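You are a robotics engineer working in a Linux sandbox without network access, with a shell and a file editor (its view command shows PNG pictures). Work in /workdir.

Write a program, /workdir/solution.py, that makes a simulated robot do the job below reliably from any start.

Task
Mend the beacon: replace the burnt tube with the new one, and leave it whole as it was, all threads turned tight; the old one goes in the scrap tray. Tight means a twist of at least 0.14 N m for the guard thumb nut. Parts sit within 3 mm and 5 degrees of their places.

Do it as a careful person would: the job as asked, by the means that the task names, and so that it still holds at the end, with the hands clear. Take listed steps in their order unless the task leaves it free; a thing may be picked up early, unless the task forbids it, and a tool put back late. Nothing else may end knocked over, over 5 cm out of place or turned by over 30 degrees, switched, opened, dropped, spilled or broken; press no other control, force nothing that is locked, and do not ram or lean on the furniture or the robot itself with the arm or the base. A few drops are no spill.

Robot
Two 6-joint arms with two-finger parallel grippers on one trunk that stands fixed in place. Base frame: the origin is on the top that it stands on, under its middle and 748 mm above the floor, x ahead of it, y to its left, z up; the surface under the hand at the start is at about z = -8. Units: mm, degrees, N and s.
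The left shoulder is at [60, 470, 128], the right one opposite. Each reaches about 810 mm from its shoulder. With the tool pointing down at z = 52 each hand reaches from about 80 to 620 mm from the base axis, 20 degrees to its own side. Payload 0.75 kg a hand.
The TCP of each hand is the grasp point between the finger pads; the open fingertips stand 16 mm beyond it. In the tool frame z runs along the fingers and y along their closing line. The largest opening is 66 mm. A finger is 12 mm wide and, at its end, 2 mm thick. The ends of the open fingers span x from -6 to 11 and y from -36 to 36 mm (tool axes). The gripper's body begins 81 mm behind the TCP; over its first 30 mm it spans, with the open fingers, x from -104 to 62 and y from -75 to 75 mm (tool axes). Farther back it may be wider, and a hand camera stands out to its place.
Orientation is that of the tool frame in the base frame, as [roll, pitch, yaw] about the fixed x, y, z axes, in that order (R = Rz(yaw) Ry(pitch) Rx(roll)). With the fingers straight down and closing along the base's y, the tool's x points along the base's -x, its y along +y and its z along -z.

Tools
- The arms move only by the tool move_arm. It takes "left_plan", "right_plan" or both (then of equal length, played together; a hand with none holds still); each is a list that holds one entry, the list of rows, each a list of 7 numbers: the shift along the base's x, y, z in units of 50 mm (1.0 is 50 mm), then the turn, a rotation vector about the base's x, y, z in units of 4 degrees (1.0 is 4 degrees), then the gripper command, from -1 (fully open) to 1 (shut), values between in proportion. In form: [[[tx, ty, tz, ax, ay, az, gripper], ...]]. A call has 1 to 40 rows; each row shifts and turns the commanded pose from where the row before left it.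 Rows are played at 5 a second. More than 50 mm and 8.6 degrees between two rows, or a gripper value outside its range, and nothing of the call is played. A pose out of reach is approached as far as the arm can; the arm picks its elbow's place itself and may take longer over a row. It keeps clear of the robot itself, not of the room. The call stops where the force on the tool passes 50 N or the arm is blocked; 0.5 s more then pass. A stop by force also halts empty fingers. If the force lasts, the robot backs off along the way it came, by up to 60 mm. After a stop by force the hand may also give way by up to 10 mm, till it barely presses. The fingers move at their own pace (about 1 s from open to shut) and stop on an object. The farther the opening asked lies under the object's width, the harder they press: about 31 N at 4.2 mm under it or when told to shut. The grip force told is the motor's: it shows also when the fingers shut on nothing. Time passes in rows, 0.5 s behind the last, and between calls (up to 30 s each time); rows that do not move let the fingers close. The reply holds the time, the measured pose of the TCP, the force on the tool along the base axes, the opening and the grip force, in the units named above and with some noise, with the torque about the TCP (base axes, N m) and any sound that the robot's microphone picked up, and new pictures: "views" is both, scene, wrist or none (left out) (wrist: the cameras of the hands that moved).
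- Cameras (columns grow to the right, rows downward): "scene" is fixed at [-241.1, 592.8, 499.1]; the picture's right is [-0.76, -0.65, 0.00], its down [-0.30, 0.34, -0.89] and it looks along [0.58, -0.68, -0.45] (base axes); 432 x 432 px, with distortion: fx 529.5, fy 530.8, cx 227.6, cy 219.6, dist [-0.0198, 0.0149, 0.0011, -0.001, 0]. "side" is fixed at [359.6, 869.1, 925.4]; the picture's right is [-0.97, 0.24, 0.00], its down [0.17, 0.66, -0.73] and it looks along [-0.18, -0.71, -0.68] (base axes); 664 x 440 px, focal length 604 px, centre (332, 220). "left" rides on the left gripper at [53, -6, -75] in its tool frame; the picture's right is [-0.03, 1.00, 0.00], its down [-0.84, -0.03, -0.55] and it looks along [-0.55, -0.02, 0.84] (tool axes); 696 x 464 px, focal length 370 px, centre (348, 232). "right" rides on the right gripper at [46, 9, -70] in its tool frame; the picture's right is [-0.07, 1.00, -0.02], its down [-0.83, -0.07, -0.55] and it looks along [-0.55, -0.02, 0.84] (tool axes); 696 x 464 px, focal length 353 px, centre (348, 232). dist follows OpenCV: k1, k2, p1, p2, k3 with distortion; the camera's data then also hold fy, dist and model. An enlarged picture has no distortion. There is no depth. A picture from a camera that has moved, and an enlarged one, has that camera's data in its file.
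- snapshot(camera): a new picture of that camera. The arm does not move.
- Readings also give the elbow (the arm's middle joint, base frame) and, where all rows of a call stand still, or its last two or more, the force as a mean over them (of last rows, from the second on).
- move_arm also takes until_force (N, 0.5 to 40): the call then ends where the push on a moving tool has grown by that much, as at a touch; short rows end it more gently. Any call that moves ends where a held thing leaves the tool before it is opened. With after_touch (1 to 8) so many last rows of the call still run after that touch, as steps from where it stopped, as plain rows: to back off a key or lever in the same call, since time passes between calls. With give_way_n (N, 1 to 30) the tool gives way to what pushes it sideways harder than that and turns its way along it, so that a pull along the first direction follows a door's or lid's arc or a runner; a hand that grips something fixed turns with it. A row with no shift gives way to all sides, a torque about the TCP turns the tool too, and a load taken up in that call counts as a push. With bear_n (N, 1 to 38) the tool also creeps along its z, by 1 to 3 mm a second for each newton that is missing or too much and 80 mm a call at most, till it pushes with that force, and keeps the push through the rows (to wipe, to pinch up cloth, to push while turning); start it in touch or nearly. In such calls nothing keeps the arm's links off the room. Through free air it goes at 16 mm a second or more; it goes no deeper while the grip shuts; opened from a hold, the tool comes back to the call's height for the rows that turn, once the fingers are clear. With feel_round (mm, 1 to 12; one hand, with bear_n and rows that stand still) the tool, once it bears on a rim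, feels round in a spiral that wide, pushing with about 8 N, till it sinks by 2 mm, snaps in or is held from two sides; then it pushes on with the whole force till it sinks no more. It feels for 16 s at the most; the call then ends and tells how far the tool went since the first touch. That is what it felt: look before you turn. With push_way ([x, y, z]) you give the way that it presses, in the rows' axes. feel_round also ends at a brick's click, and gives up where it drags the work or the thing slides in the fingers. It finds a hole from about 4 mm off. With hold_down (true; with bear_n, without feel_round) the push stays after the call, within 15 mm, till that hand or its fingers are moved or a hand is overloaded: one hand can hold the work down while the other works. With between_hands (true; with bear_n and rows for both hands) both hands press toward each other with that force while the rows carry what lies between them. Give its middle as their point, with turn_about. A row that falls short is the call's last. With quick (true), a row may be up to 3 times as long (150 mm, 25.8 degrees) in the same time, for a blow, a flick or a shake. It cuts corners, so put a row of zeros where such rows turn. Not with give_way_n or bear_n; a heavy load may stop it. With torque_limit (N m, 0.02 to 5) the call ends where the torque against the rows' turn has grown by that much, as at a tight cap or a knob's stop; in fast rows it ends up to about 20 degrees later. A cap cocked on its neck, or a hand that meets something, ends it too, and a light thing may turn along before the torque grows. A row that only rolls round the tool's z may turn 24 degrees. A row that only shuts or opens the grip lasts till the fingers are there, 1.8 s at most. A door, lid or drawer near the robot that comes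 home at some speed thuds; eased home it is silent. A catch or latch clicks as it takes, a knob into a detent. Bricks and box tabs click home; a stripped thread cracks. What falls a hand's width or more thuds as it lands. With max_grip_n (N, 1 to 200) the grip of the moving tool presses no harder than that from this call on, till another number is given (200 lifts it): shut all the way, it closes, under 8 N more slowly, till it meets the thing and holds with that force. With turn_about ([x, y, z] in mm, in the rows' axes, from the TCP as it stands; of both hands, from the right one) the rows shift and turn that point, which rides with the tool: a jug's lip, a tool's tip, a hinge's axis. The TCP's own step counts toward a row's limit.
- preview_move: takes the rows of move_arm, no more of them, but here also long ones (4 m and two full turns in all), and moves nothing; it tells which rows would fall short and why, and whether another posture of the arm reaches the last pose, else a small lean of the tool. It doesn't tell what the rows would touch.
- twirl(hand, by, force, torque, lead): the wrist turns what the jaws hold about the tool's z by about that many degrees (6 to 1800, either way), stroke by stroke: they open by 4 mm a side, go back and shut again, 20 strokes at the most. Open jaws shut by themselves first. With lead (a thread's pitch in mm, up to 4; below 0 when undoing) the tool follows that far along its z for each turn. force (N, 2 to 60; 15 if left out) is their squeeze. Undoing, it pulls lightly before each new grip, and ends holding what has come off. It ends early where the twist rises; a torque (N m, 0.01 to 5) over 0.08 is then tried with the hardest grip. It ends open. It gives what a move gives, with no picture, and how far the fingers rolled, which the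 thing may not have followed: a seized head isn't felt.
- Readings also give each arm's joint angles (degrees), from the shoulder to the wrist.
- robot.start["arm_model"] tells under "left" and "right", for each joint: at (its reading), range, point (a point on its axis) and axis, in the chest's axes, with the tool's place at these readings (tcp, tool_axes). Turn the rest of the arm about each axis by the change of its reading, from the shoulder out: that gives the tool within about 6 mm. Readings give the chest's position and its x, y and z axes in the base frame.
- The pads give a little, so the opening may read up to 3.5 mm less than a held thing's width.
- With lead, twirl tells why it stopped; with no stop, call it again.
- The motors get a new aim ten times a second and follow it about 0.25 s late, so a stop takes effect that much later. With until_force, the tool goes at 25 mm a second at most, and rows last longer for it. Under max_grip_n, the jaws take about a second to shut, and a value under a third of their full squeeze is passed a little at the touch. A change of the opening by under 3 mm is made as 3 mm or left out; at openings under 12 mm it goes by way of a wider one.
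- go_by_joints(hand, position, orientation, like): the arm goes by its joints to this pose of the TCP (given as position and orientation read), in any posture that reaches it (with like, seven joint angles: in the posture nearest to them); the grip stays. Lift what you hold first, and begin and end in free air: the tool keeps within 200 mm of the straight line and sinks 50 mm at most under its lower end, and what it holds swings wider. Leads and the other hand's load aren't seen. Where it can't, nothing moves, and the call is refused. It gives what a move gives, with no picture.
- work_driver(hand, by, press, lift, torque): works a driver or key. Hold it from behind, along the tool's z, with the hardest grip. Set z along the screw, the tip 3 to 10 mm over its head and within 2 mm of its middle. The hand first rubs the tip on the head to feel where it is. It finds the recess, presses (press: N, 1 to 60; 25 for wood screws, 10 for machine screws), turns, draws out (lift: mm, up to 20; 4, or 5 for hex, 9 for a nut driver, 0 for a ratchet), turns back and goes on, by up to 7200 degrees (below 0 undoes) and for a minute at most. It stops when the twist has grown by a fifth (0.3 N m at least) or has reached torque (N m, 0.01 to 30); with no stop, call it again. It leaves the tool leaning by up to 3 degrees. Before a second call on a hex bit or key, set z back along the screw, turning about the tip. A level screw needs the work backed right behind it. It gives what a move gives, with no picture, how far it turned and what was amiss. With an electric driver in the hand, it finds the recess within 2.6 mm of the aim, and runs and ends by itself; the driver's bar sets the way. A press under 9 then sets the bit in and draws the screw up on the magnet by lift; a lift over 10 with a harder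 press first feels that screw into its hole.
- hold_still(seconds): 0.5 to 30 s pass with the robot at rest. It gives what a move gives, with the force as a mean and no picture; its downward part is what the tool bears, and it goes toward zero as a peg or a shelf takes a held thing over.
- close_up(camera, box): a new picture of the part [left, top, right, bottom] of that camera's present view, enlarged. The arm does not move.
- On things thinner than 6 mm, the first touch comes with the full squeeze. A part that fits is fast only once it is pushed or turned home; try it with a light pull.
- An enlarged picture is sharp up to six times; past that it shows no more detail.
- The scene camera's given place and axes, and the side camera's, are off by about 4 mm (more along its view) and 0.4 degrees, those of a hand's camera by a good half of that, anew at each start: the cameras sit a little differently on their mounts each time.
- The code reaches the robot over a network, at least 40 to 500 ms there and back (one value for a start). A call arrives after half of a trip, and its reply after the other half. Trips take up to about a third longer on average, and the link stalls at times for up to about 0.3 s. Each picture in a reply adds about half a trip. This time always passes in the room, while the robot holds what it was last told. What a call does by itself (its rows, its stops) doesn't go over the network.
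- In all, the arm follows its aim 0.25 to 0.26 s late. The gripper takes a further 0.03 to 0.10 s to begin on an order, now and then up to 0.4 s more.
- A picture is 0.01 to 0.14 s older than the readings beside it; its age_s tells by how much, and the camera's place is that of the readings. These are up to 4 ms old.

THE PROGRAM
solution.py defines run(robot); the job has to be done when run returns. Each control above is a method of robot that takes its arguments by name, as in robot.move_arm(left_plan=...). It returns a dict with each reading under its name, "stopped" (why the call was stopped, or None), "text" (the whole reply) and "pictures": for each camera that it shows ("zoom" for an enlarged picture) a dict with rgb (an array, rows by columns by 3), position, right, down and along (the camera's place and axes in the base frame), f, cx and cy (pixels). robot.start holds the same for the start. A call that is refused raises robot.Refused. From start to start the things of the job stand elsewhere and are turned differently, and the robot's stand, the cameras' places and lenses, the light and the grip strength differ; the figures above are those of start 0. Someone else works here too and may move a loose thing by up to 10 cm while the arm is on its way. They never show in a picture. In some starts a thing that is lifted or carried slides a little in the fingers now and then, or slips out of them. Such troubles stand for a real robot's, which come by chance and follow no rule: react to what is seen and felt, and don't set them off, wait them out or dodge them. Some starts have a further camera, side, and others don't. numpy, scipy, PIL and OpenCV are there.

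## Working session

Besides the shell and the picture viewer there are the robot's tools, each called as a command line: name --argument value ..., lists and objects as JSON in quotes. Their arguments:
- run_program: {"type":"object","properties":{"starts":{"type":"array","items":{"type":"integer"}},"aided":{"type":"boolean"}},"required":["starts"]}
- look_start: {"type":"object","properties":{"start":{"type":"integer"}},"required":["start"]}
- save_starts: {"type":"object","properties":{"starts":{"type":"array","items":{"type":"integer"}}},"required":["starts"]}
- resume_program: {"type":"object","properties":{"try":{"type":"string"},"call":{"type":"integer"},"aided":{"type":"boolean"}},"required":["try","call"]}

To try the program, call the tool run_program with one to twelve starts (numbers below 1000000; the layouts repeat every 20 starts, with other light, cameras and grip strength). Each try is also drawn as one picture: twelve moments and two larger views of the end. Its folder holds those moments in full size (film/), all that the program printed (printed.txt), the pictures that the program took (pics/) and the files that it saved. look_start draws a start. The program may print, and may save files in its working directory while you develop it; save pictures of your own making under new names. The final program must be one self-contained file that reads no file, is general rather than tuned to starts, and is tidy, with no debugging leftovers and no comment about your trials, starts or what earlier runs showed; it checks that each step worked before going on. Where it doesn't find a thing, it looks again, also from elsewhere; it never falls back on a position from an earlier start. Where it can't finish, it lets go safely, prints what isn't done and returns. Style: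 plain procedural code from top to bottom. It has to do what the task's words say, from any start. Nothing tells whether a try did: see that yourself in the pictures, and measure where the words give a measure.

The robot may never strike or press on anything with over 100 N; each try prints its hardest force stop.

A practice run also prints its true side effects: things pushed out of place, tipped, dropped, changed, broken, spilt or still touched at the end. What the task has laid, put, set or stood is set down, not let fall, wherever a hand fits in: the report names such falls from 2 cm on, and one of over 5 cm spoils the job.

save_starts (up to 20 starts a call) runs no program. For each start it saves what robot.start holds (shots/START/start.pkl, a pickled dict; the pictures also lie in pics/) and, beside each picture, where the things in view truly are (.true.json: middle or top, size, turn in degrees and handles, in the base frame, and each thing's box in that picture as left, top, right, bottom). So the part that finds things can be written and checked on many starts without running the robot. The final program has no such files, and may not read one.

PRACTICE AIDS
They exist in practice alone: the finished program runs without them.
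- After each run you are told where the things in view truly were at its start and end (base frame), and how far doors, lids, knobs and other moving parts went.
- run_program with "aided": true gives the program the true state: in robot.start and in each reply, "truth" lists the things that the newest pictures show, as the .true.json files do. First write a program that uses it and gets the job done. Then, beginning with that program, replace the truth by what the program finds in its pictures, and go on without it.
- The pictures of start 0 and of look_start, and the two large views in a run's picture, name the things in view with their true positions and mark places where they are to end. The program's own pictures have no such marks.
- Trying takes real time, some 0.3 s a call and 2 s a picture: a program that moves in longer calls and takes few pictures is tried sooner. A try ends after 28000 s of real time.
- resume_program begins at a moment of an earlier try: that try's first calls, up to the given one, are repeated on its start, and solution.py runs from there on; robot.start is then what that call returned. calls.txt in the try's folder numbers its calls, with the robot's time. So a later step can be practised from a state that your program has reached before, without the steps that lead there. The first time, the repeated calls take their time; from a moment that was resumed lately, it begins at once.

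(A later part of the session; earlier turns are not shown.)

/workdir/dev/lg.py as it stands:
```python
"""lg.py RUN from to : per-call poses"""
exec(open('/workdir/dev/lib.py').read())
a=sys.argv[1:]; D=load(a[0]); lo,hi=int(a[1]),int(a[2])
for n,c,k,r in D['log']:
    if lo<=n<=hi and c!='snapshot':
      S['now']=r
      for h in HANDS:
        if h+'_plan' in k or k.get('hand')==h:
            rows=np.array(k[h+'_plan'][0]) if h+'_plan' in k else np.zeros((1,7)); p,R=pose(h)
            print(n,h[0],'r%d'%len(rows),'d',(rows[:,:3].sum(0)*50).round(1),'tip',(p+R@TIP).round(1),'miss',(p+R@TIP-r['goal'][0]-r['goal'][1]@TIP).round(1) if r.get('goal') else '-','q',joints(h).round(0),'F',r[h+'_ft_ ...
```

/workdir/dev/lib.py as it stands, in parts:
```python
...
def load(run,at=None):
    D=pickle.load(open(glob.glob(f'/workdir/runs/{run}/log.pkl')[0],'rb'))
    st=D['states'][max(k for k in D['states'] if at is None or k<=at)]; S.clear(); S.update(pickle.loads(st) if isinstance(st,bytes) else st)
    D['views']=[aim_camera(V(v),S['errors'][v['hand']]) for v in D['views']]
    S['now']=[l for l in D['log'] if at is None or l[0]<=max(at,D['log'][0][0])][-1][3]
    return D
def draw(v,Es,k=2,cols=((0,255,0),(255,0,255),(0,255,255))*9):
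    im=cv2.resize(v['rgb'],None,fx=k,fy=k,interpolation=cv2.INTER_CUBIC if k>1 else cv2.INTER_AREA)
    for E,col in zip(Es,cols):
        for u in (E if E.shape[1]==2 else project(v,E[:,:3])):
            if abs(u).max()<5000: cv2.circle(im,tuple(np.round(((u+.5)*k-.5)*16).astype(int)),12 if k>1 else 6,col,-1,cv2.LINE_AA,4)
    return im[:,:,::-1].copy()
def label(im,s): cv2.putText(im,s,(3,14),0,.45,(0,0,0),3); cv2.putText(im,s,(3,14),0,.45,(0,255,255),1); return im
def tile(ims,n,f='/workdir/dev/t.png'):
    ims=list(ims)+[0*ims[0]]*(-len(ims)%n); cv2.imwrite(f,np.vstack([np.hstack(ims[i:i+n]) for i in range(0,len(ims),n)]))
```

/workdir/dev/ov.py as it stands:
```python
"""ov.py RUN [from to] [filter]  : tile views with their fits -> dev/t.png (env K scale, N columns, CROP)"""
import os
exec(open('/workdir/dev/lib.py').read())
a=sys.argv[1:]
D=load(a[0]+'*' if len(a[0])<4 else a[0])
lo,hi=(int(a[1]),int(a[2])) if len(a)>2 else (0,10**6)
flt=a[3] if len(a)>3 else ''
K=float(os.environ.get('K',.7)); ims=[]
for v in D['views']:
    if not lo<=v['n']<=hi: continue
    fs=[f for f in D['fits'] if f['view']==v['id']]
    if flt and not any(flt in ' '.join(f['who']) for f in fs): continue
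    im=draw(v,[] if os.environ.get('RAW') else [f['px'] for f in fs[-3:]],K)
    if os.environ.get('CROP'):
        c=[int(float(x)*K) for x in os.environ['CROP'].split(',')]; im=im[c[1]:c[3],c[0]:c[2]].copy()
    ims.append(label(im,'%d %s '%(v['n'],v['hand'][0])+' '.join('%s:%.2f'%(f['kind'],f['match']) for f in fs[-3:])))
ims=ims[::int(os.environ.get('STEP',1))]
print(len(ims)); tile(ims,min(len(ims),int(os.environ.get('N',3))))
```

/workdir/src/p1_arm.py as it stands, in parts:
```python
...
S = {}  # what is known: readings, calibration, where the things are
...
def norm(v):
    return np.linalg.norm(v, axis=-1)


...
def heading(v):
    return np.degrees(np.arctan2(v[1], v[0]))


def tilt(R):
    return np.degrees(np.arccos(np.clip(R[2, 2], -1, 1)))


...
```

```bash
cd /workdir; python dev/lg.py 030_start1 163 183 | cut -c1-200; python dev/lg.py 030_start2 194 216 | cut -c1-230; K=.6 N=3 python dev/ov.py 030_start1 169 179; cp dev/t.png dev/t2.png;  K=.6 N=3 python dev/ov.py 030_start2 201 214; python - <<'EOF'
import cv2,numpy as np
cv2.imwrite('/workdir/dev/t.png',np.vstack([cv2.imread('/workdir/dev/t2.png'),cv2.imread('/workdir/dev/t.png')]))
exec(open('/workdir/dev/lib.py').read())
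for r,lo,hi in(('030_start1',160,190),('030_start2',160,222),('030_start3',140,215)):
    D=load(r); print(r,S['size'],S['level'])
    for v in D['views']:
        if lo<=v['n']<=hi: print(v['n'],[(t['name'][-3:],t['centre'],t['yaw'],t.get('tilt'),t.get('foot_top_z')) for t in v['truth'] if 'nut' in t['name'] or 'base' in t['name']])
EOF
```

```text
163 r r1 d [-2.   0.5 -0.7] tip [252.8 -84.5  45.6] miss [-1.  -0.3  0.1] q [ 59.  30.  86.   9.  64. -39.] F [0.3, -1.4, -1.0] T 0.08 w 28.9 0.0  
164 r r1 d [ 0.  -1.   0.6] tip [253.  -84.3  45.6] miss - q [ 59.  30.  86.   9.  64. -39.] F [2.6, 3.6, -0.7] T -0.08 w 28.9 0.0  
165 r r36 d [0. 0. 0.] tip [253.  -85.4  45.4] miss - q [ 59.  30.  86.   9.  64. -40.] F [2.2, 2.6, 0.4] T 0.08 w 28.6 0.1  
167 r r1 d [ 0.1 -0.9 -0.2] tip [253.2 -87.   45.6] miss - q [ 59.  30.  86.   9.  64. -40.] F [-0.4, -1.1, -0.6] T 0.05 w 28.6 0.1  
168 r r36 d [0. 0. 0.] tip [253.1 -86.1  45.4] miss - q [ 59.  30.  86.   9.  64. -40.] F [0.1, 2.0, 0.0] T 0.09 w 29.1 0.1  
170 r r1 d [-0.5  0.8 -0.7] tip [252.8 -84.7  45.6] miss [-0.   0.2  0.3] q [ 60.  30.  86.   9.  64. -39.] F [1.5, 2.5, 0.0] T 0.08 w 29.1 0.1  
171 r r1 d [ 0.2 -0.1  0.9] tip [252.6 -85.3  45.6] miss - q [ 60.  30.  86.   9.  64. -39.] F [0.3, -0.5, 0.0] T -0.12 w 29.1 0.1  
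172 r r36 d [0. 0. 0.] tip [252.4 -85.6  45.6] miss - q [ 60.  30.  86.   9.  64. -40.] F [0.9, 1.9, -0.1] T 0.09 w 28.7 0.0  
174 r r2 d [-0.8 -1.6  1.5] tip [253.5 -86.9  44.7] miss [ 0.3 -2.4 -0.8] q [ 60.  29.  88.   7.  61. -37.] F [3.1, 5.4, -1.2] T 0.05 w 28.7 0.0  
175 r r1 d [-0.   5.   6.9] tip [252.2 -85.1  47.1] miss [-1.1 -0.6 -1.3] q [ 60.  29.  87.   8.  62. -38.] F [0.1, -0.5, -3.1] T -0.05 w 28.7 0.0  
176 r r1 d [ 1.6 -0.6 -0.5] tip [253.9 -85.8  47.8] miss [ 0.7 -1.2  0.7] q [ 60.  29.  87.   7.  62. -38.] F [0.5, 0.2, -3.1] T 0.07 w 28.7 0.0  
177 r r1 d [-0.7 -3.  -4.6] tip [252.7 -85.9  47.8] miss - q [ 60.  29.  87.   8.  62. -38.] F [0.5, 1.5, -1.1] T 0.02 w 28.7 0.1  
178 r r36 d [0. 0. 0.] tip [259.5 -87.4  47.3] miss - q [ 59.  29.  87.   7.  62. -38.] F [6.5, 3.7, -0.8] T 0.16 w 28.4 0.1  
180 r r1 d [ 5.6 -1.6 -0.5] tip [259.6 -87.4  47.3] miss - q [ 59.  29.  87.   7.  62. -39.] F [1.6, 2.1, -0.2] T 0.01 w 28.6 0.0  
181 r r2 d [0. 0. 0.] tip [259.6 -87.3  47.3] miss - q [ 59.  29.  87.   7.  62. -39.] F [2.2, 2.3, -0.4] T -0.04 w 28.6 0.0  
182 r r3 d [ 0.6  1.1 17.6] tip [259.2 -88.4  58.6] miss [-0.5 -1.1 -0.7] q [ 59.  28.  86.   7.  64. -38.] F [1.5, 1.1, -4.0] T 0.08 w 28.7 0.1  
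183 r r2 d [-1.5  0.2 20.5] tip [258.6 -88.5  79.9] miss [-1.  -1.2  0.8] q [ 59.  26.  84.   7.  68. -38.] F [0.2, 0.5, -2.7] T 0.06 w 28.7 0.0  
194 l r1 d [-0.8  2.2 -7.9] tip [144.7 147.1  46.7] miss [-0.2  0.2  0.2] q [-77.  19. 103.   1.  61.  40.] F [-0.1, -1.0, 2.7] T 0.06 w 28.8 0.1  
195 l r1 d [ 1.2 -2.5  5.5] tip [145.1 147.3  46.3] miss - q [-77.  19. 103.   1.  61.  39.] F [-0.3, 1.9, -1.5] T 0.02 w 28.8 0.0  
196 l r36 d [0. 0. 0.] tip [145.9 147.7  47.4] miss - q [-77.  19. 103.   2.  61.  39.] F [0.5, 1.3, 0.4] T 0.08 w 28.5 0.0  
198 l r1 d [-0.3 -1.8  1.3] tip [145.2 145.8  47.5] miss [ 0.7 -1.   0. ] q [-77.  19. 103.   1.  61.  39.] F [-0.2, 0.4, -1.4] T 0.09 w 28.5 0.0  
199 l r1 d [ 0.4  1.  -0.4] tip [145.1 146.2  47.5] miss - q [-77.  19. 103.   1.  61.  39.] F [-0.8, 2.2, -0.6] T 0.03 w 28.5 0.2  
200 l r36 d [0. 0. 0.] tip [145.8 145.9  48.8] miss - q [-77.  18. 103.   1.  61.  38.] F [0.2, 0.4, 0.7] T 0.08 w 29.0 0.0  
202 l r1 d [0.6 0.1 1.3] tip [145.8 145.9  48.8] miss - q [-77.  18. 103.   1.  61.  38.] F [1.5, -2.1, 0.8] T -0.08 w 29.0 0.1  
203 l r36 d [0. 0. 0.] tip [143.6 146.5  49.7] miss - q [-77.  18. 103.   1.  61.  -1.] F [0.3, 0.0, -0.2] T -0.08 w 18.6 33.3 stopped in row 27 (left hand): the torque grew by the amount asked; the commanded pose is now the measu
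204 l r2 d [0. 0. 0.] tip [143.6 146.5  49.7] miss - q [-77.  18. 103.   1.  61.  -1.] F [0.8, -0.9, 0.3] T -0.03 w 28.8 0.1  
206 l r6 d [-1.4  3.8 -8.9] tip [144.4 145.4  45.6] miss [-1.  -2.1 -0.9] q [-77.  19. 103.   1.  61.  39.] F [0.9, -2.3, 3.4] T 0.12 w 28.5 0.1  
207 l r1 d [ 1.6  2.2 -0.1] tip [144.9 147.   45.5] miss [-0.5 -0.5 -0. ] q [-77.  19. 103.   1.  61.  39.] F [0.2, -4.4, 2.0] T 0.13 w 28.5 0.1  
208 l r1 d [-0.4 -3.9  5.2] tip [145.5 147.5  45.8] miss - q [-77.  19. 103.   2.  61.  39.] F [0.7, 0.0, -0.4] T 0.01 w 28.5 0.0  
209 l r2 d [0. 0. 0.] tip [144.8 147.5  45.9] miss - q [-77.  19. 103.   1.  61.  39.] F [0.2, -1.6, 1.6] T 0.07 w 18.9 32.9  
210 l r3 d [-1.8  4.8 -7.1] tip [144.8 147.4  45.8] miss - q [-77.  19. 103.   1.  61.  39.] F [0.4, -4.5, 10.3] T 0.06 w 18.9 32.6  
211 l r16 d [0. 0. 0.] tip [146.  150.1  44.6] miss - q [-77.  19. 103.   2.  61.   1.] F [3.2, -2.1, 7.6] T -0.46 w 17.7 33.3  
212 l r2 d [ 5.  -2.1  6.1] tip [145.9 150.2  44.7] miss - q [-77.  19. 103.   2.  61.   1.] F [0.0, -0.4, 3.3] T -0.07 w 17.7 32.9  
213 l r2 d [0. 0. 0.] tip [147.  150.2  45.1] miss - q [-77.  19. 103.   2.  61.   1.] F [1.2, -0.7, 0.7] T -0.02 w 28.5 0.0  
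215 l r1 d [1.  0.1 0.5] tip [147.1 150.3  45.1] miss - q [-77.  19. 103.   2.  61.   0.] F [1.2, -2.4, -0.2] T -0.01 w 28.5 0.1  
216 l r2 d [0. 0. 0.] tip [147.1 150.3  45.1] miss - q [-77.  19. 103.   2.  61.   0.] F [0.3, -1.5, -0.6] T -0.04 w 28.5 0.0  
3
3
030_start1 0.9692405457474161 30.32587718646792
162 [('ase', [226.0, -33.0, 27.0], -61.0, 0, [-1.0, 54.0]), ('nut', [198.0, 17.0, 46.0], -61.0, 0, [40.0, 53.0]), ('nut', [254.0, -84.0, 50.0], 42.0, 0, [44.0, 57.0])]
166 [('ase', [225.0, -33.0, 27.0], -62.0, 0, [-1.0, 54.0]), ('nut', [198.0, 17.0, 46.0], -62.0, 0, [40.0, 53.0]), ('nut', [253.0, -84.0, 51.0], -121.0, 0, [44.0, 58.0])]
169 [('ase', [225.0, -34.0, 27.0], -62.0, 0, [-1.0, 54.0]), ('nut', [198.0, 17.0, 46.0], -62.0, 0, [40.0, 53.0]), ('nut', [252.0, -85.0, 52.0], 92.0, 0, [45.0, 58.0])]
173 [('ase', [225.0, -34.0, 27.0], -62.0, 0, [-1.0, 54.0]), ('nut', [198.0, 17.0, 46.0], -62.0, 0, [40.0, 53.0]), ('nut', [252.0, -85.0, 52.0], -54.0, 0, [46.0, 59.0])]
179 [('ase', [190.0, -106.0, 27.0], 34.0, 0, [-1.0, 54.0]), ('nut', [142.0, -138.0, 46.0], 33.0, 0, [40.0, 53.0]), ('nut', [238.0, -74.0, 52.0], -134.0, 2, [45.0, 59.0])]
186 [('ase', [190.0, -106.0, 27.0], 34.0, 0, [-1.0, 54.0]), ('nut', [142.0, -138.0, 46.0], 33.0, 0, [40.0, 53.0]), ('nut', [238.0, -74.0, 52.0], -134.0, 0, [46.0, 59.0])]
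188 [('ase', [190.0, -106.0, 27.0], 34.0, 0, [-1.0, 54.0]), ('nut', [142.0, -138.0, 46.0], 33.0, 0, [40.0, 53.0]), ('nut', [238.0, -74.0, 52.0], -134.0, 0, [46.0, 59.0])]
190 [('ase', [190.0, -106.0, 27.0], 34.0, 0, [-1.0, 54.0]), ('nut', [142.0, -138.0, 46.0], 33.0, 0, [40.0, 53.0]), ('nut', [238.0, -74.0, 52.0], -134.0, 0, [46.0, 59.0])]
030_start2 0.9532197593457273 29.73141804310923
162 [('ase', [155.0, 199.0, 25.0], -95.0, 0, [-2.0, 52.0]), ('nut', [160.0, 256.0, 46.0], 37.0, 0, [40.0, 53.0]), ('nut', [150.0, 142.0, 50.0], 74.0, 0, [44.0, 57.0])]
166 [('ase', [155.0, 199.0, 25.0], -96.0, 0, [-2.0, 52.0]), ('nut', [160.0, 256.0, 46.0], 36.0, 0, [40.0, 53.0]), ('nut', [148.0, 142.0, 50.0], -77.0, 0, [44.0, 57.0])]
169 [('ase', [154.0, 199.0, 25.0], -96.0, 0, [-2.0, 52.0]), ('nut', [160.0, 256.0, 46.0], 36.0, 0, [40.0, 53.0]), ('nut', [148.0, 142.0, 50.0], 92.0, 0, [44.0, 57.0])]
172 [('ase', [155.0, 199.0, 25.0], -96.0, 0, [-2.0, 52.0]), ('nut', [160.0, 256.0, 46.0], 36.0, 0, [40.0, 53.0]), ('nut', [149.0, 142.0, 50.0], -51.0, 0, [44.0, 57.0])]
176 [('ase', [154.0, 199.0, 25.0], -96.0, 0, [-2.0, 52.0]), ('nut', [160.0, 256.0, 46.0], 36.0, 0, [40.0, 53.0]), ('nut', [148.0, 142.0, 50.0], 169.0, 0, [44.0, 57.0])]
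181 [('ase', [153.0, 199.0, 25.0], -97.0, 0, [-2.0, 52.0]), ('nut', [160.0, 256.0, 46.0], 35.0, 0, [40.0, 53.0]), ('nut', [147.0, 142.0, 50.0], -25.0, 0, [44.0, 57.0])]
184 [('ase', [153.0, 199.0, 25.0], -97.0, 0, [-2.0, 52.0]), ('nut', [160.0, 256.0, 46.0], 35.0, 0, [40.0, 53.0]), ('nut', [146.0, 142.0, 50.0], 180.0, 0, [44.0, 57.0])]
189 [('ase', [153.0, 199.0, 25.0], -97.0, 0, [-2.0, 52.0]), ('nut', [160.0, 256.0, 46.0], 35.0, 0, [40.0, 53.0]), ('nut', [146.0, 142.0, 50.0], 33.0, 0, [44.0, 57.0])]
193 [('ase', [153.0, 199.0, 25.0], -97.0, 0, [-2.0, 52.0]), ('nut', [160.0, 256.0, 46.0], 35.0, 0, [40.0, 53.0]), ('nut', [146.0, 142.0, 50.0], -102.0, 0, [44.0, 57.0])]
197 [('ase', [153.0, 199.0, 25.0], -97.0, 0, [-2.0, 52.0]), ('nut', [160.0, 256.0, 46.0], 35.0, 0, [40.0, 53.0]), ('nut', [146.0, 142.0, 50.0], 115.0, 0, [44.0, 57.0])]
201 [('ase', [153.0, 199.0, 25.0], -97.0, 0, [-2.0, 52.0]), ('nut', [160.0, 256.0, 46.0], 35.0, 0, [40.0, 53.0]), ('nut', [146.0, 142.0, 50.0], -32.0, 0, [44.0, 57.0])]
205 [('ase', [103.0, 182.0, 25.0], -43.0, 0, [-2.0, 52.0]), ('nut', [61.0, 221.0, 46.0], 89.0, 0, [40.0, 53.0]), ('nut', [145.0, 143.0, 50.0], 112.0, 0, [44.0, 57.0])]
214 [('ase', [95.0, 183.0, 25.0], -29.0, 0, [-2.0, 52.0]), ('nut', [45.0, 211.0, 46.0], 103.0, 0, [40.0, 53.0]), ('nut', [146.0, 155.0, 50.0], 126.0, 0, [44.0, 57.0])]
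221 [('ase', [95.0, 183.0, 25.0], -29.0, 0, [-2.0, 52.0]), ('nut', [45.0, 211.0, 46.0], 103.0, 0, [40.0, 53.0]), ('nut', [146.0, 155.0, 50.0], 126.0, 0, [44.0, 57.0])]
030_start3 0.9930472708131611 30.08032063331695
143 [('ase', [239.0, 5.0, 22.0], -78.0, 0, [-6.0, 50.0]), ('nut', [226.0, 63.0, 44.0], 94.0, 0, [37.0, 51.0]), ('nut', [252.0, -53.0, 47.0], 141.0, 0, [41.0, 54.0])]
148 [('ase', [239.0, 5.0, 22.0], -78.0, 0, [-6.0, 50.0]), ('nut', [226.0, 63.0, 44.0], 94.0, 0, [37.0, 51.0]), ('nut', [252.0, -53.0, 47.0], -9.0, 0, [41.0, 54.0])]
152 [('ase', [239.0, 5.0, 22.0], -78.0, 0, [-6.0, 50.0]), ('nut', [226.0, 63.0, 44.0], 94.0, 0, [37.0, 51.0]), ('nut', [252.0, -53.0, 47.0], 140.0, 0, [41.0, 54.0])]
156 [('ase', [239.0, 5.0, 22.0], -78.0, 0, [-6.0, 50.0]), ('nut', [227.0, 63.0, 44.0], 94.0, 0, [37.0, 51.0]), ('nut', [252.0, -53.0, 47.0], -41.0, 0, [41.0, 54.0])]
159 [('ase', [239.0, 5.0, 22.0], -78.0, 0, [-6.0, 50.0]), ('nut', [227.0, 63.0, 44.0], 94.0, 0, [37.0, 51.0]), ('nut', [252.0, -53.0, 47.0], 168.0, 0, [41.0, 54.0])]
164 [('ase', [240.0, 6.0, 22.0], -76.0, 0, [-6.0, 50.0]), ('nut', [225.0, 63.0, 44.0], 96.0, 0, [37.0, 51.0]), ('nut', [254.0, -52.0, 47.0], -155.0, 0, [41.0, 54.0])]
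173 [('ase', [240.0, 6.0, 22.0], -76.0, 0, [-6.0, 50.0]), ('nut', [225.0, 63.0, 44.0], 96.0, 0, [37.0, 51.0]), ('nut', [254.0, -53.0, 47.0], -121.0, 0, [41.0, 54.0])]
177 [('ase', [240.0, 5.0, 22.0], -76.0, 0, [-6.0, 50.0]), ('nut', [225.0, 63.0, 44.0], 96.0, 0, [37.0, 51.0]), ('nut', [254.0, -52.0, 47.0], 87.0, 0, [41.0, 54.0])]
181 [('ase', [240.0, 5.0, 22.0], -76.0, 0, [-6.0, 50.0]), ('nut', [225.0, 63.0, 44.0], 96.0, 0, [37.0, 51.0]), ('nut', [254.0, -52.0, 47.0], -80.0, 0, [41.0, 54.0])]
187 [('ase', [227.0, 2.0, 22.0], -65.0, 0, [-6.0, 50.0]), ('nut', [201.0, 56.0, 44.0], 107.0, 0, [37.0, 51.0]), ('nut', [252.0, -52.0, 47.0], 81.0, 0, [41.0, 54.0])]
196 [('ase', [227.0, 2.0, 22.0], -65.0, 0, [-6.0, 50.0]), ('nut', [201.0, 56.0, 44.0], 107.0, 0, [37.0, 51.0]), ('nut', [252.0, -52.0, 47.0], 115.0, 0, [41.0, 54.0])]
200 [('ase', [227.0, 2.0, 22.0], -65.0, 0, [-6.0, 50.0]), ('nut', [201.0, 56.0, 44.0], 107.0, 0, [37.0, 51.0]), ('nut', [252.0, -52.0, 47.0], -32.0, 0, [41.0, 54.0])]
203 [('ase', [227.0, 2.0, 22.0], -65.0, 0, [-6.0, 50.0]), ('nut', [201.0, 56.0, 44.0], 107.0, 0, [37.0, 51.0]), ('nut', [252.0, -52.0, 47.0], 180.0, 0, [41.0, 54.0])]
206 [('ase', [227.0, 2.0, 22.0], -65.0, 0, [-6.0, 50.0]), ('nut', [201.0, 56.0, 44.0], 107.0, 0, [37.0, 51.0]), ('nut', [252.0, -52.0, 47.0], 34.0, 0, [41.0, 54.0])]
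212 [('ase', [227.0, 2.0, 22.0], -65.0, 0, [-6.0, 50.0]), ('nut', [201.0, 56.0, 44.0], 107.0, 0, [37.0, 51.0]), ('nut', [252.0, -51.0, 47.0], -130.0, 0, [41.0, 54.0])]
215 [('ase', [227.0, 2.0, 22.0], -65.0, 0, [-6.0, 50.0]), ('nut', [201.0, 56.0, 44.0], 107.0, 0, [37.0, 51.0]), ('nut', [252.0, -52.0, 47.0], 73.0, 0, [41.0, 54.0])]
```

View /workdir/dev/t.png

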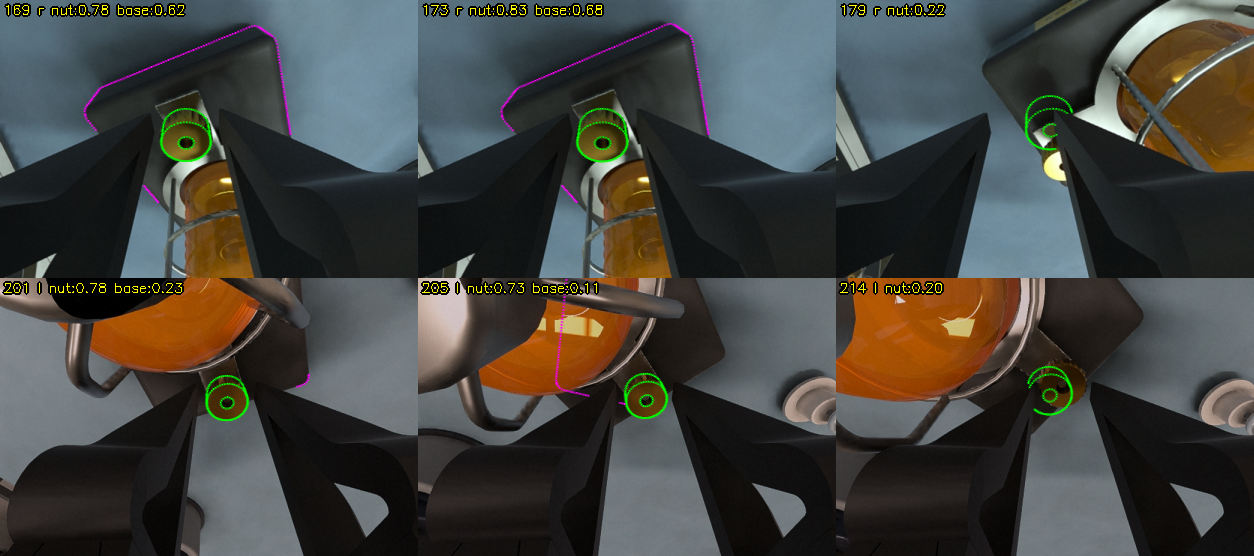

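```bash
cd /workdir; for s in 0 4 5; do echo == $s; grep -v "MARK\|plan_pull\|choose_stance\|-> None$" runs/030_start$s/say.txt | sed 's/ tilt 0\.[0-9]//; s/(left \[[^)]*A /(/; s/stopped in row//; s/(left hand): the torque grew by the amount asked.*\[/ torque [/' | cut -c1-130 | awk -v s=$s '{n=substr($1,2)+0; if ((s==0&&n>480)||(s==4&&n>480)||(s==5&&n>560)) print}' | head -70; done
```

```text
== 0
[487 982s]   sight_on_beacon(left ring 0) -> <ring [240.5  77.5  26.9] yaw -104.9 m 0.80>
[570 1102s]   ! pop  [0.14, 0.13]
[596 1151s]   find(left new tube) -> <tube [99.2 88.2  0.4] yaw -61.3 m 0.77>
[596 1151s]   stand_tube() -> <tube [99.2 88.2  0.4] yaw -61.3 m 0.77>
[625 1199s]   find(left new tube) -> <tube [110.9  89.4   9.9] yaw -28.1 tilt 103.4 m 0.88>
[646 1238s]   find(left new tube) -> <tube [110.5  89.9  10.6] yaw -28.3 tilt 102.9 m 0.70>
[667 1278s]   find(left new tube) -> <tube [110.5  90.1  11.1] yaw -28.1 tilt 103.0 m 0.71>
[689 1317s]   find(left new tube) -> <tube [110.4  89.9  10.9] yaw -28.2 tilt 102.7 m 0.70>
[710 1355s]   find(left new tube) -> <tube [110.5  90.2  11. ] yaw -25.8 tilt 102.4 m 0.68>
[735 1398s]   find(left new tube) -> <tube [108.3  86.4  10.6] yaw -28.2 tilt 102.7 m 0.70>
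[759 1442s]   find(left new tube) -> <tube [109.6  87.9  10.1] yaw -25.4 tilt 102.2 m 0.68>
[783 1484s]   find(left new tube) -> <tube [109.6  87.8   9.8] yaw -25.5 tilt 102.2 m 0.69>
[807 1527s]   find(left new tube) -> <tube [109.9  87.6   9.6] yaw -25.6 tilt 102.2 m 0.69>
[830 1568s]   find(left new tube) -> <tube [109.7  87.4   9.4] yaw -25.7 tilt 102.0 m 0.71>
== 4
[485 720s]   find(left new tube) -> <tube [300.3 126.9   7.9] yaw 60.2 m 0.72>
[485 720s]   stand_tube() -> <tube [300.3 126.9   7.9] yaw 60.2 m 0.72>
[518 750s]   sink(left [156.57 177.43  51.14] A) -> 5.92
[528 761s]   push_home(left) -> False
[534 770s]   ! snap  [-0.1, 0.08]
[593 905s]   find(left new tube) -> <tube [454.8 -62.   16.2] yaw -126.6 tilt 112.4 m 0.61>
[597 914s]   !   5 (left hand): the force on the tool passed its limit a [0.14, 0.03]
[608 940s]   !   7 (left hand): the force on the tool passed its limit a [0.07, 0.01]
[621 975s]   find(left new tube) -> <tube [444.6  13.6  16.2] yaw -165.7 tilt 103.5 m 0.60>
[625 983s]   !   7 (left hand): the force on the tool passed its limit a [-0.2, -0.05]
[637 995s]   !   5 (left hand): the force on the tool passed its limit a [-0.01, -0.03]
== 5
[606 1098s]   sink(left [277.05  62.56  44.54] A) -> 6.48
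[612 1108s]   ! snap  [0.31, 0.06]
[615 1111s]   push_home(left) -> True
[621 1119s]   sight_on_beacon(left tube 0) -> <tube [274.3  64.4  25.1] yaw -138.3 m 0.88>
[647 1151s]   sink(left [275.16  63.9   46.7 ] A) -> 36.23
[669 1175s]   sink(left [274.95  63.63  46.46] A) -> 0.64
[676 1184s]   sight_on_beacon(left ring 0) -> <ring [274.6  64.9  28.4] yaw -138.3 m 0.76>
[711 1226s]   sink(left [277.26  61.67  74.89] A) -> 37.73
[744 1263s]   sink(left [276.94  61.9   74.  ] A) -> 3.50
[788 1313s]   sink(left [276.96  61.88  73.94] A) -> -0.04
[794 1321s]   sight_on_beacon(left lens 0) -> <lens [274.6  63.8  25. ] yaw -138.3 m 0.98>
[830 1364s]   sink(left [276.81  61.99  84.17] A) -> 56.45
[874 1412s]   sink(left [276.69  62.24  84.26] A) -> 43.19
[920 1465s]   sink(left [277.04  62.33  85.01] A) -> 0.22
[926 1473s]   sight_on_beacon(left dome 0) -> <dome [275.4  63.5  25.2] yaw -138.3 m 0.85>
[960 1514s]   sink(left [276.76  62.47 123.82] A) -> 66.75
[989 1546s]   sink(left [277.54  62.84 123.29] A) -> 46.62
[1011 1570s]   sink(left [277.32  63.04 125.09] A) -> -0.38
[1017 1578s]   sight_on_beacon(left guard 0) -> <guard [274.9  65.4  29.6] yaw -137.5 m 0.71>
[1049 1619s]   sink(left [228.67  23.75  53.92] A) -> 13.09
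[1067 1639s]   sink(left [228.45  23.76  53.88] A) -> 12.71
[1097 1674s]   sink(left [229.44  24.21  53.61] A) -> 12.82
[1112 1691s]   sink(left [228.54  24.79  54.42] A) -> 4.26
[1119 1700s]   sight_on_beacon(left nut 60) -> <nut [230.8  25.6  34.5] yaw -137.9 m 0.77>
[1121 1702s]   sight_on_beacon(left nut 60) -> <nut [230.8  25.6  34.3] yaw -138.2 m 0.79>
[1169 1875s]   !   21  torque [-0.24, -0.05]
[1176 1886s]   !   8  torque [-0.36, 0.0]
[1177 1888s]   wrench(left 1 0.22) -> True
[1183 1898s]   !   8  torque [-0.47, -0.04]
[1184 1899s]   wrench(left 1 0.17) -> True
[1188 1904s]   turn_tight(left <nut [230.8  25.6  34.3] yaw -138.2 m 0.79>) -> True
[1211 1938s]   sink(left [319.01 104.02  51.4 ] A) -> 14.49
[1253 1987s]   sink(left [318.29 102.67  50.44] A) -> 14.64
[1294 2036s]   sink(left [319.9  103.36  51.27] A) -> 14.13
[1337 2086s]   sink(left [318.52 103.96  51.08] A) -> 14.54
[1380 2137s]   sink(left [317.72 103.12  50.56] A) -> 14.76
[1423 2187s]   sink(left [318.34 101.78  49.96] A) -> 14.86
[1462 2233s]   sink(left [319.92 102.77  49.27] A) -> 15.40
[1502 2281s]   sink(left [319.33 106.94  50.72] A) -> 13.75
[1545 2332s]   sink(left [317.2  105.74  52.06] A) -> 13.61
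[1577 2369s]   sink(left [316.38 105.09  50.93] A) -> 5.34
[1584 2377s]   sight_on_beacon(left nut -60) -> <nut [317.5 102.4  35.7] yaw -135.8 m 0.92>
[1586 2380s]   sight_on_beacon(left nut -60) -> <nut [317.5 102.2  35.7] yaw -135.6 m 0.90>
[1658 2587s]   !   33  torque [-0.05, -0.01]
[1665 2601s]   !   11  torque [-0.24, -0.03]
[1666 2603s]   wrench(left 1 0.22) -> True
[1672 2611s]   !   3  torque [-0.33, -0.01]
[1673 2612s]   wrench(left 1 0.17) -> True
[1677 2618s]   turn_tight(left <nut [317.5 102.2  35.7] yaw -135.6 m 0.90>) -> True
```

```bash
cd /workdir; python dev/lg.py 030_start4 505 545 | cut -c1-170; python - <<'EOF'
exec(open('/workdir/dev/lib.py').read())
D=load('030_start4')
for v in D['views']:
    if 500<=v['n']<=545: print(v['n'],[(t['name'],t['centre'],t['yaw'],t.get('tilt'),t.get('foot_top_z')) for t in v['truth'] if 'new' in t['name'] or 'base' in t['name']],[(f['kind'],f['p'].round(1).tolist(),round(float(heading(f['R'][:,0])),1),round(float(tilt(f['R'])),1),round(float(f['match']),2)) for f in D['fits'] if f['view']==v['id']])
EOF
K=.6 N=3 python dev/ov.py 030_start4 500 541
```

```text
505 l r2 d [-3.5 -1.5  5.6] tip [154.5 177.1  56.2] miss [ 0.3 -0.2  0.2] q [-74.   9. 113.   4.  57. -74.] F [1.9, -5.2, -0.8] T -0.03 w 21.3 19.6  
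506 l r1 d [-1.6  0.9 -8.2] tip [152.9 177.4  53.7] miss [-1.4  0.1  0. ] q [-74.   9. 114.   4.  56. -74.] F [0.4, -1.0, 2.6] T 0.05 w 21.3 18.9  
507 l r1 d [ 2.   0.1 -2.4] tip [154.3 177.5  50.2] miss [ 0.   0.2 -1.1] q [-74.  10. 114.   5.  56. -74.] F [0.2, -0.5, 2.2] T -0.02 w 21.3 19.5  
508 l r1 d [-0.3 -0.3 -1.6] tip [154.6 177.3  48.8] miss [0.2 0.  0.2] q [-74.  10. 114.   5.  55. -75.] F [1.1, -0.3, 2.4] T -0.06 w 21.3 19.5  
509 l r1 d [-0.9 -0.2 -2.5] tip [153.3 177.2  46.6] miss [-1.  -0.1  0.3] q [-74.  10. 114.   4.  55. -75.] F [-0.4, 1.4, 5.1] T -0.05 w 21.3 19.2  
510 l r1 d [ 1.7  0.3 -2.4] tip [153.5 177.1  45.1] miss [-0.8 -0.2  1.1] q [-74.  11. 114.   5.  55. -74.] F [-1.2, 1.8, 6.5] T 0.0 w 21.3 19.2  
511 l r1 d [ 0.6  0.7 -2.5] tip [153.4 177.2  43.5] miss [-0.9 -0.   0.9] q [-74.  11. 115.   5.  54. -75.] F [-2.1, 1.1, 9.0] T -0.18 w 21.3 19.7  
512 l r1 d [ 0.8  0.1 -2.5] tip [153.1 177.   42.9] miss [-1.1 -0.3  1.9] q [-74.  11. 115.   5.  54. -75.] F [-3.4, 3.8, 15.9] T -0.33 w 21.3 19.4  
513 l r1 d [ 0.6  2.2 -2.5] tip [153.4 177.2  41.9] miss [-0.8 -0.   1.6] q [-75.  11. 115.   6.  54. -76.] F [-2.6, 4.8, 17.8] T -0.44 w 21.3 19.6  
514 l r1 d [ 0.7  0.6 -2.2] tip [153.7 177.1  41.2] miss [-0.6 -0.2  1.3] q [-74.  11. 115.   6.  54. -75.] F [-3.7, 3.4, 17.8] T -0.19 w 21.3 19.1  
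515 l r1 d [-0.1  1.3 -1.2] tip [153.8 177.2  40.8] miss [-0.4 -0.1  0.9] q [-74.  11. 115.   5.  54. -75.] F [-2.3, 2.8, 19.3] T -0.43 w 21.3 19.2  
516 l r1 d [ 0.3  0.4 -0.7] tip [153.9 177.2  40.8] miss [-0.4 -0.1  0.9] q [-74.  11. 115.   5.  54. -76.] F [-3.5, 3.3, 20.6] T -0.37 w 21.3 19.6  
517 l r1 d [ 0.3  0.3 -0.7] tip [154.  177.1  40.7] miss [-0.2 -0.2  0.9] q [-74.  11. 115.   6.  54. -76.] F [-4.0, 3.3, 21.2] T -0.23 w 21.3 19.5  
519 l r2 d [0. 0. 0.] tip [154.  177.1  40.6] miss - q [-74.  11. 115.   6.  54. -76.] F [-3.6, 3.3, 20.2] T -0.22 w 21.3 32.7  
520 l r2 d [-1.3 -4.   5.7] tip [154.  177.1  40.5] miss - q [-74.  11. 115.   6.  54. -75.] F [-0.9, 1.6, 13.4] T -0.24 w 21.3 32.9  
521 l r3 d [-2.5  5.5 -0.9] tip [154.  177.2  40.6] miss - q [-74.  11. 115.   6.  53. -76.] F [0.7, -4.3, 11.8] T -0.32 w 21.3 32.5  
522 l r3 d [-0.  -1.8 -3.8] tip [154.  177.2  40.5] miss - q [-74.  11. 115.   6.  54. -76.] F [-1.5, 2.9, 19.1] T -0.31 w 21.1 31.8  
523 l r3 d [-2.1  1.6 -2.3] tip [154.1 177.1  40.4] miss - q [-74.  11. 115.   6.  54. -76.] F [-0.7, -0.1, 19.0] T -0.25 w 21.1 32.7  
524 l r3 d [-4.4  5.9 -5.2] tip [154.  177.4  39.4] miss - q [-74.  11. 115.   6.  54. -76.] F [3.2, -1.4, 24.2] T -0.22 w 21.1 32.2  
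525 l r2 d [ 0.2 -2.6 -0.4] tip [154.  177.4  39.3] miss - q [-74.  11. 115.   6.  54. -76.] F [3.3, 1.4, 24.8] T -0.31 w 21.1 32.0  
526 l r3 d [-1.1  2.  -2.3] tip [154.  177.4  39.2] miss - q [-74.  11. 115.   6.  53. -76.] F [3.2, 2.8, 30.6] T -0.39 w 21.1 31.9  
527 l r4 d [ 10.  -14.9  21.5] tip [153.8 177.3  39.1] miss - q [-74.  11. 115.   6.  54. -76.] F [-0.4, 2.4, 4.2] T -0.14 w 21.1 32.2  
529 l r4 d [ 0.3 -1.5 72.3] tip [153.3 178.7 101.1] miss [-0.5  1.4 -5.3] q [-75.   5. 108.   5.  67. -74.] F [-0.9, 0.1, -10.2] T 0.01 w 21.1 32.1  
530 l r16 d [239.5 275.7  -1.7] tip [396.9 451.1 105.4] miss [-2.9  1.1 -1. ] q [ -1.  12. 100.  -3.  71. 120.] F [-5.5, -0.1, -8.8] T 0.05 w 21.1 32.1  
531 l r4 d [ -4.   -4.7 -78.6] tip [397.3 449.6  41.3] miss [-2.6 -0.4  6.2] q [ -1.  17. 107.  -4.  59. 122.] F [-5.8, 1.0, 17.6] T 0.06 w 21.1 32.4  
533 l r1 d [ 2.6  2.  -7.5] tip [397.3 449.3  39.7] miss [-2.7 -1.3  6.4] q [ -2.  17. 107.  -4.  58. 121.] F [-16.5, 0.0, 31.2] T -0.13 w 21.1 32.6  
534 l r1 d [-1.4  1.  -2.9] tip [397.1 449.2  38.7] miss [-2.9 -1.3  7. ] q [ -2.  17. 107.  -3.  57. 121.] F [-17.2, 0.1, 40.4] T -0.1 w 21.1 32.5  
535 l r1 d [4.4 1.5 9.8] tip [397.2 449.1  39. ] miss [-2.8 -1.4  2.8] q [ -2.  18. 107.  -3.  58. 121.] F [-18.6, -0.8, 20.0] T 0.03 w 21.1 32.4  
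536 l r1 d [-1.6  2.8 -3.5] tip [397.2 449.   38.9] miss [-2.8 -1.4  2.4] q [ -2.  18. 107.  -3.  58. 121.] F [-14.5, -4.2, 28.7] T -0.17 w 21.1 31.8  
537 l r2 d [-1.  -5.6 11.4] tip [397.3 449.1  39. ] miss - q [ -2.  18. 107.  -3.  58. 121.] F [-7.6, 1.7, 8.1] T 0.0 w 21.1 32.1  
538 l r2 d [0. 0. 0.] tip [401.1 448.4  39.1] miss - q [ -2.  18. 107.  -3.  57. 121.] F [-1.5, 0.1, 0.7] T 0.05 w 37.2 0.1  
539 l r3 d [ 5.8  0.4 21.7] tip [404.4 448.9  55.2] miss [3.3 0.5 4.1] q [ -2.  16. 105.  -3.  59. 120.] F [0.2, 1.0, -4.4] T -0.06 w 37.2 0.0  
540 l r3 d [-4.3  0.  57. ] tip [401.7 449.  111.5] miss [ 0.7  0.6 -0.1] q [ -2.  11.  99.  -3.  71. 120.] F [0.2, -0.1, -4.2] T -0.04 w 37.2 0.0  
541 l r2 d [0. 0. 0.] tip [401.4 449.  112.1] miss - q [ -2.  11.  99.  -3.  71. 120.] F [1.0, -0.4, -2.6] T 0.01 w 66.0 0.0  
542 l r4 d [-3.1  0.3 89.2] tip [399.7 451.3 201.6] miss [-1.7  2.3  1.3] q [ -2.   8.  86.  -2.  88. 119.] F [-0.9, 0.1, -3.7] T -0.08 w 66.0 0.0  
543 l r16 d [  3.1  -1.7 -10.9] tip [393.3 448.1 197. ] miss [ 0.9 -0.7 -4.9] q [ -4.  19.  75.   1. 103.   2.] F [-5.8, 1.4, -2.5] T -0.05 w 66.0 0.1  
544 l r2 d [ -1.8   4.  -17.8] tip [395.  448.6 176.7] miss [ 2.5 -0.2 -0.8] q [-4. 18. 79.  1. 98.  2.] F [5.6, -1.5, 0.1] T 0.03 w 66.0 0.1  
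502 [('beacon base', [151.0, 179.0, 25.0], -30.0, 0, [-3.0, 53.0]), ('new tube', [149.0, 179.0, 87.0], -30.0, 1, [57.0, 118.0])] [('base', [154.3, 177.1, 29.4], -29.9, 0.0, 0.99)]
504 [('beacon base', [151.0, 179.0, 25.0], -30.0, 0, [-3.0, 53.0]), ('new tube', [151.0, 179.0, 70.0], -28.0, 0, [39.0, 100.0])] [('tube', [153.7, 176.7, 50.1], -30.0, 3.5, 0.72), ('base', [154.4, 177.2, 29.2], -29.8, 0.0, 0.97)]
518 [('beacon base', [151.0, 179.0, 25.0], -30.0, 0, [-3.0, 53.0]), ('new tube', [150.0, 180.0, 54.0], -29.0, 3, [23.0, 86.0])] [('tube', [153.8, 177.2, 35.1], -29.9, 0.2, 0.63)]
528 [('beacon base', [151.0, 179.0, 25.0], -30.0, 0, [-3.0, 53.0]), ('new tube', [150.0, 179.0, 53.0], -29.0, 3, [22.0, 85.0])] [('tube', [153.7, 177.4, 33.5], -30.0, 0.5, 0.68)]
532 [('beacon base', [393.0, 452.0, 25.0], -148.0, 0, [-3.0, 53.0]), ('new tube', [393.0, 453.0, 53.0], -148.0, 3, [21.0, 85.0])] [('tube', [397.2, 449.0, 36.1], -148.7, 0.7, 0.61)]
545 [('beacon base', [393.0, 452.0, 25.0], -148.0, 0, [-3.0, 53.0]), ('new tube', [393.0, 453.0, 51.0], -148.0, 2, [20.0, 82.0])] [('tube', [397.2, 451.9, 7.6], -148.4, 0.0, 0.46), ('tube', [402.4, 452.0, 6.7], 0.7, 1.6, 0.48)]
5
```

View /workdir/dev/t.png

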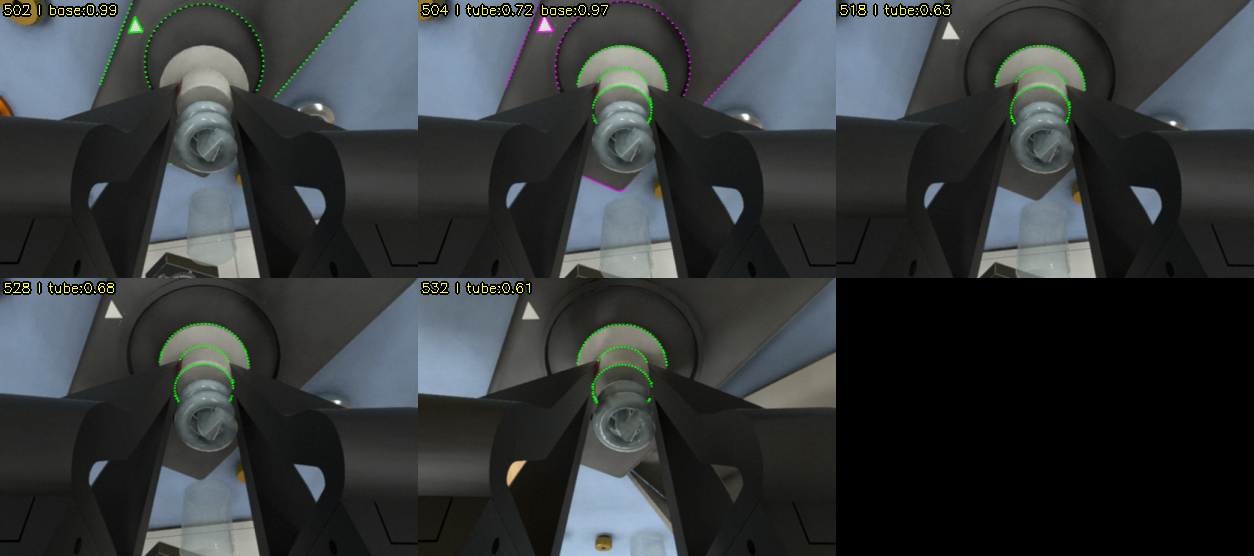

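```bash
cd /workdir; cat > dev/ft.py <<'EOF'
"""ft.py RUN from to name,name : truth and fits at each look"""
exec(open('/workdir/dev/lib.py').read())
a=sys.argv[1:]; D=load(a[0]); names=a[3].split(',')
for v in D['views']:
    if int(a[1])<=v['n']<=int(a[2]):
        fs=[f for f in D['fits'] if f['view']==v['id']]; tip=v['fingers']['p']
        print(v['n'],' '.join('%s%s y%d t%s'%(t['name'][-4:],[int(c) for c in t['centre']],t['yaw'],t.get('tilt')) for t in v['truth'] or [] if any(n in t['name'] for n in names) and norm((np.array(t['centre'])-tip)[:2])<90),'|',' '.join('%s%s y%.1f t%.1f m%.2f'%(f['kind'],f['p'].round(1).tolist(),heading(f['R'][:,0]),tilt(f['R']),f['match']) for f in fs[:4]))
EOF
python dev/ft.py 030_start5 1018 1121 nut; python dev/ft.py 030_start5 1188 1260 nut;  python dev/ft.py 030_start5 1500 1586 nut; python - <<'EOF'
import os
exec(open('/workdir/dev/lib.py').read())
D=load('030_start5'); ims=[]
for v in D['views']:
    if 1028<=v['n']<=1049 or 1199<=v['n']<=1211 or v['n'] in(1112,1577):
        fs=[f for f in D['fits'] if f['view']==v['id']]
        ims.append(label(draw(v,[f['px'] for f in fs],1)[:330,190:510].copy(),str(v['n'])))
tile(ims,4)
EOF
```

```text
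1021  nut[184, 143, -1] y-76 t0 | nut[174.6, 144.9, -10.6] y170.6 t0.1 m0.91
1030  nut[239, 23, 144] y-26 t0 | base[274.6, 64.3, 25.2] y-137.8 t0.0 m0.77
1032  nut[241, 20, 86] y-26 t0 | nut[232.4, 23.1, 76.3] y-137.8 t0.2 m0.82 base[274.3, 64.3, 24.9] y-138.1 t0.0 m0.71
1049  nut[239, 22, 55] y-26 t0 | nut[230.4, 24.4, 45.1] y-137.9 t0.2 m0.81
1052  nut[239, 21, 86] y-26 t1 | nut[230.2, 24.2, 76.2] y-138.0 t0.3 m0.88 base[274.3, 64.6, 25.2] y-138.0 t0.0 m0.69 base[274.3, 64.6, 25.2] y-138.0 t0.0 m0.69
1067  nut[238, 22, 55] y-26 t0 | nut[230.1, 24.7, 45.0] y-137.8 t0.2 m0.88
1070  nut[239, 22, 86] y-26 t0 | nut[230.5, 24.7, 76.0] y-137.8 t0.3 m0.91 base[274.4, 64.6, 25.1] y-138.0 t0.0 m0.71
1097  nut[240, 21, 55] y-26 t0 | nut[231.7, 24.2, 45.1] y-137.9 t0.5 m0.86
1100  nut[239, 21, 88] y-26 t1 | nut[231.0, 23.5, 77.4] y-137.9 t0.5 m0.86 base[274.5, 64.4, 25.3] y-138.0 t0.0 m0.69 base[274.5, 64.4, 25.3] y-138.0 t0.0 m0.69
1112  nut[239, 23, 47] y-26 t0 | nut[230.9, 26.1, 36.7] y-138.0 t0.4 m0.89
1119  nut[239, 23, 47] y-26 t0 | base[274.5, 64.7, 25.3] y-137.9 t0.0 m0.61 base[274.5, 64.7, 25.3] y-137.9 t0.0 m0.61 nut[230.8, 25.6, 34.5] y-137.9 t0.1 m0.77
1121  nut[239, 23, 47] y-26 t0 | base[274.9, 64.9, 24.9] y-138.2 t0.0 m0.58 base[274.8, 64.9, 25.0] y-138.2 t0.0 m0.58 nut[230.8, 25.6, 34.3] y-138.2 t0.1 m0.79
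1192  nut[291, 188, -1] y-176 t0 | nut[280.5, 190.3, -11.1] y-129.5 t0.0 m0.88
1203  nut[329, 101, 148] y178 t0 | base[275.7, 61.2, 23.9] y-135.4 t0.0 m0.65 base[275.7, 61.2, 23.9] y-135.4 t0.0 m0.65
1205  nut[331, 99, 82] y178 t0 | nut[319.9, 100.5, 72.3] y-135.0 t0.4 m0.78 base[274.8, 61.3, 24.1] y-135.9 t0.0 m0.42 base[274.8, 61.3, 24.1] y-135.9 t0.0 m0.42
1211  nut[331, 99, 55] y178 t0 | nut[320.0, 100.4, 45.6] y-135.0 t1.0 m0.84
1214  nut[331, 100, 83] y178 t0 | nut[319.9, 101.2, 73.4] y-134.7 t1.0 m0.79 base[274.4, 60.5, 23.6] y-135.8 t0.0 m0.57 base[276.9, 63.6, 25.1] y-135.4 t0.0 m0.45
1253  nut[330, 99, 55] y178 t1 | nut[318.9, 100.3, 45.4] y-135.3 t0.3 m0.83
1256  nut[328, 99, 83] y178 t0 | nut[317.2, 100.2, 73.0] y-135.2 t0.3 m0.82 base[274.5, 61.5, 24.0] y-136.3 t0.0 m0.54 base[271.5, 57.1, 23.3] y-135.3 t0.0 m0.48
1502  nut[331, 102, 55] y177 t0 | nut[320.4, 104.2, 45.8] y-135.1 t0.7 m0.88
1505  nut[332, 101, 85] y178 t1 | nut[320.6, 102.7, 75.1] y-134.4 t0.5 m0.81 base[275.2, 61.5, 23.9] y-135.0 t0.0 m0.40 base[271.4, 56.7, 23.8] y-135.3 t0.0 m0.41
1545  nut[329, 102, 55] y178 t1 | nut[318.5, 103.3, 45.7] y-134.7 t1.3 m0.91
1548  nut[330, 98, 85] y178 t1 | nut[318.9, 99.6, 75.2] y-134.5 t0.9 m0.82 base[274.8, 61.5, 24.1] y-135.6 t0.0 m0.44 base[275.3, 61.4, 24.1] y-136.0 t0.0 m0.48
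1577  nut[327, 101, 47] y177 t0 | nut[316.4, 102.7, 37.4] y-134.8 t0.6 m0.91
1584  nut[327, 101, 47] y178 t0 | base[275.9, 61.6, 24.1] y-135.8 t0.0 m0.59 base[275.9, 61.6, 24.1] y-135.8 t0.0 m0.60 nut[318.4, 103.4, 31.1] y-135.8 t0.3 m0.38 nut[317.5, 102.4, 35.7] y-135.8 t0.2 m0.92
1586  nut[327, 101, 47] y178 t0 | base[276.1, 61.4, 24.2] y-135.6 t0.0 m0.57 base[276.2, 61.4, 24.2] y-135.5 t0.0 m0.56 nut[318.6, 103.5, 31.4] y-135.6 t0.3 m0.40 nut[317.5, 102.2, 35.7] y-135.6 t0.3 m0.90
```

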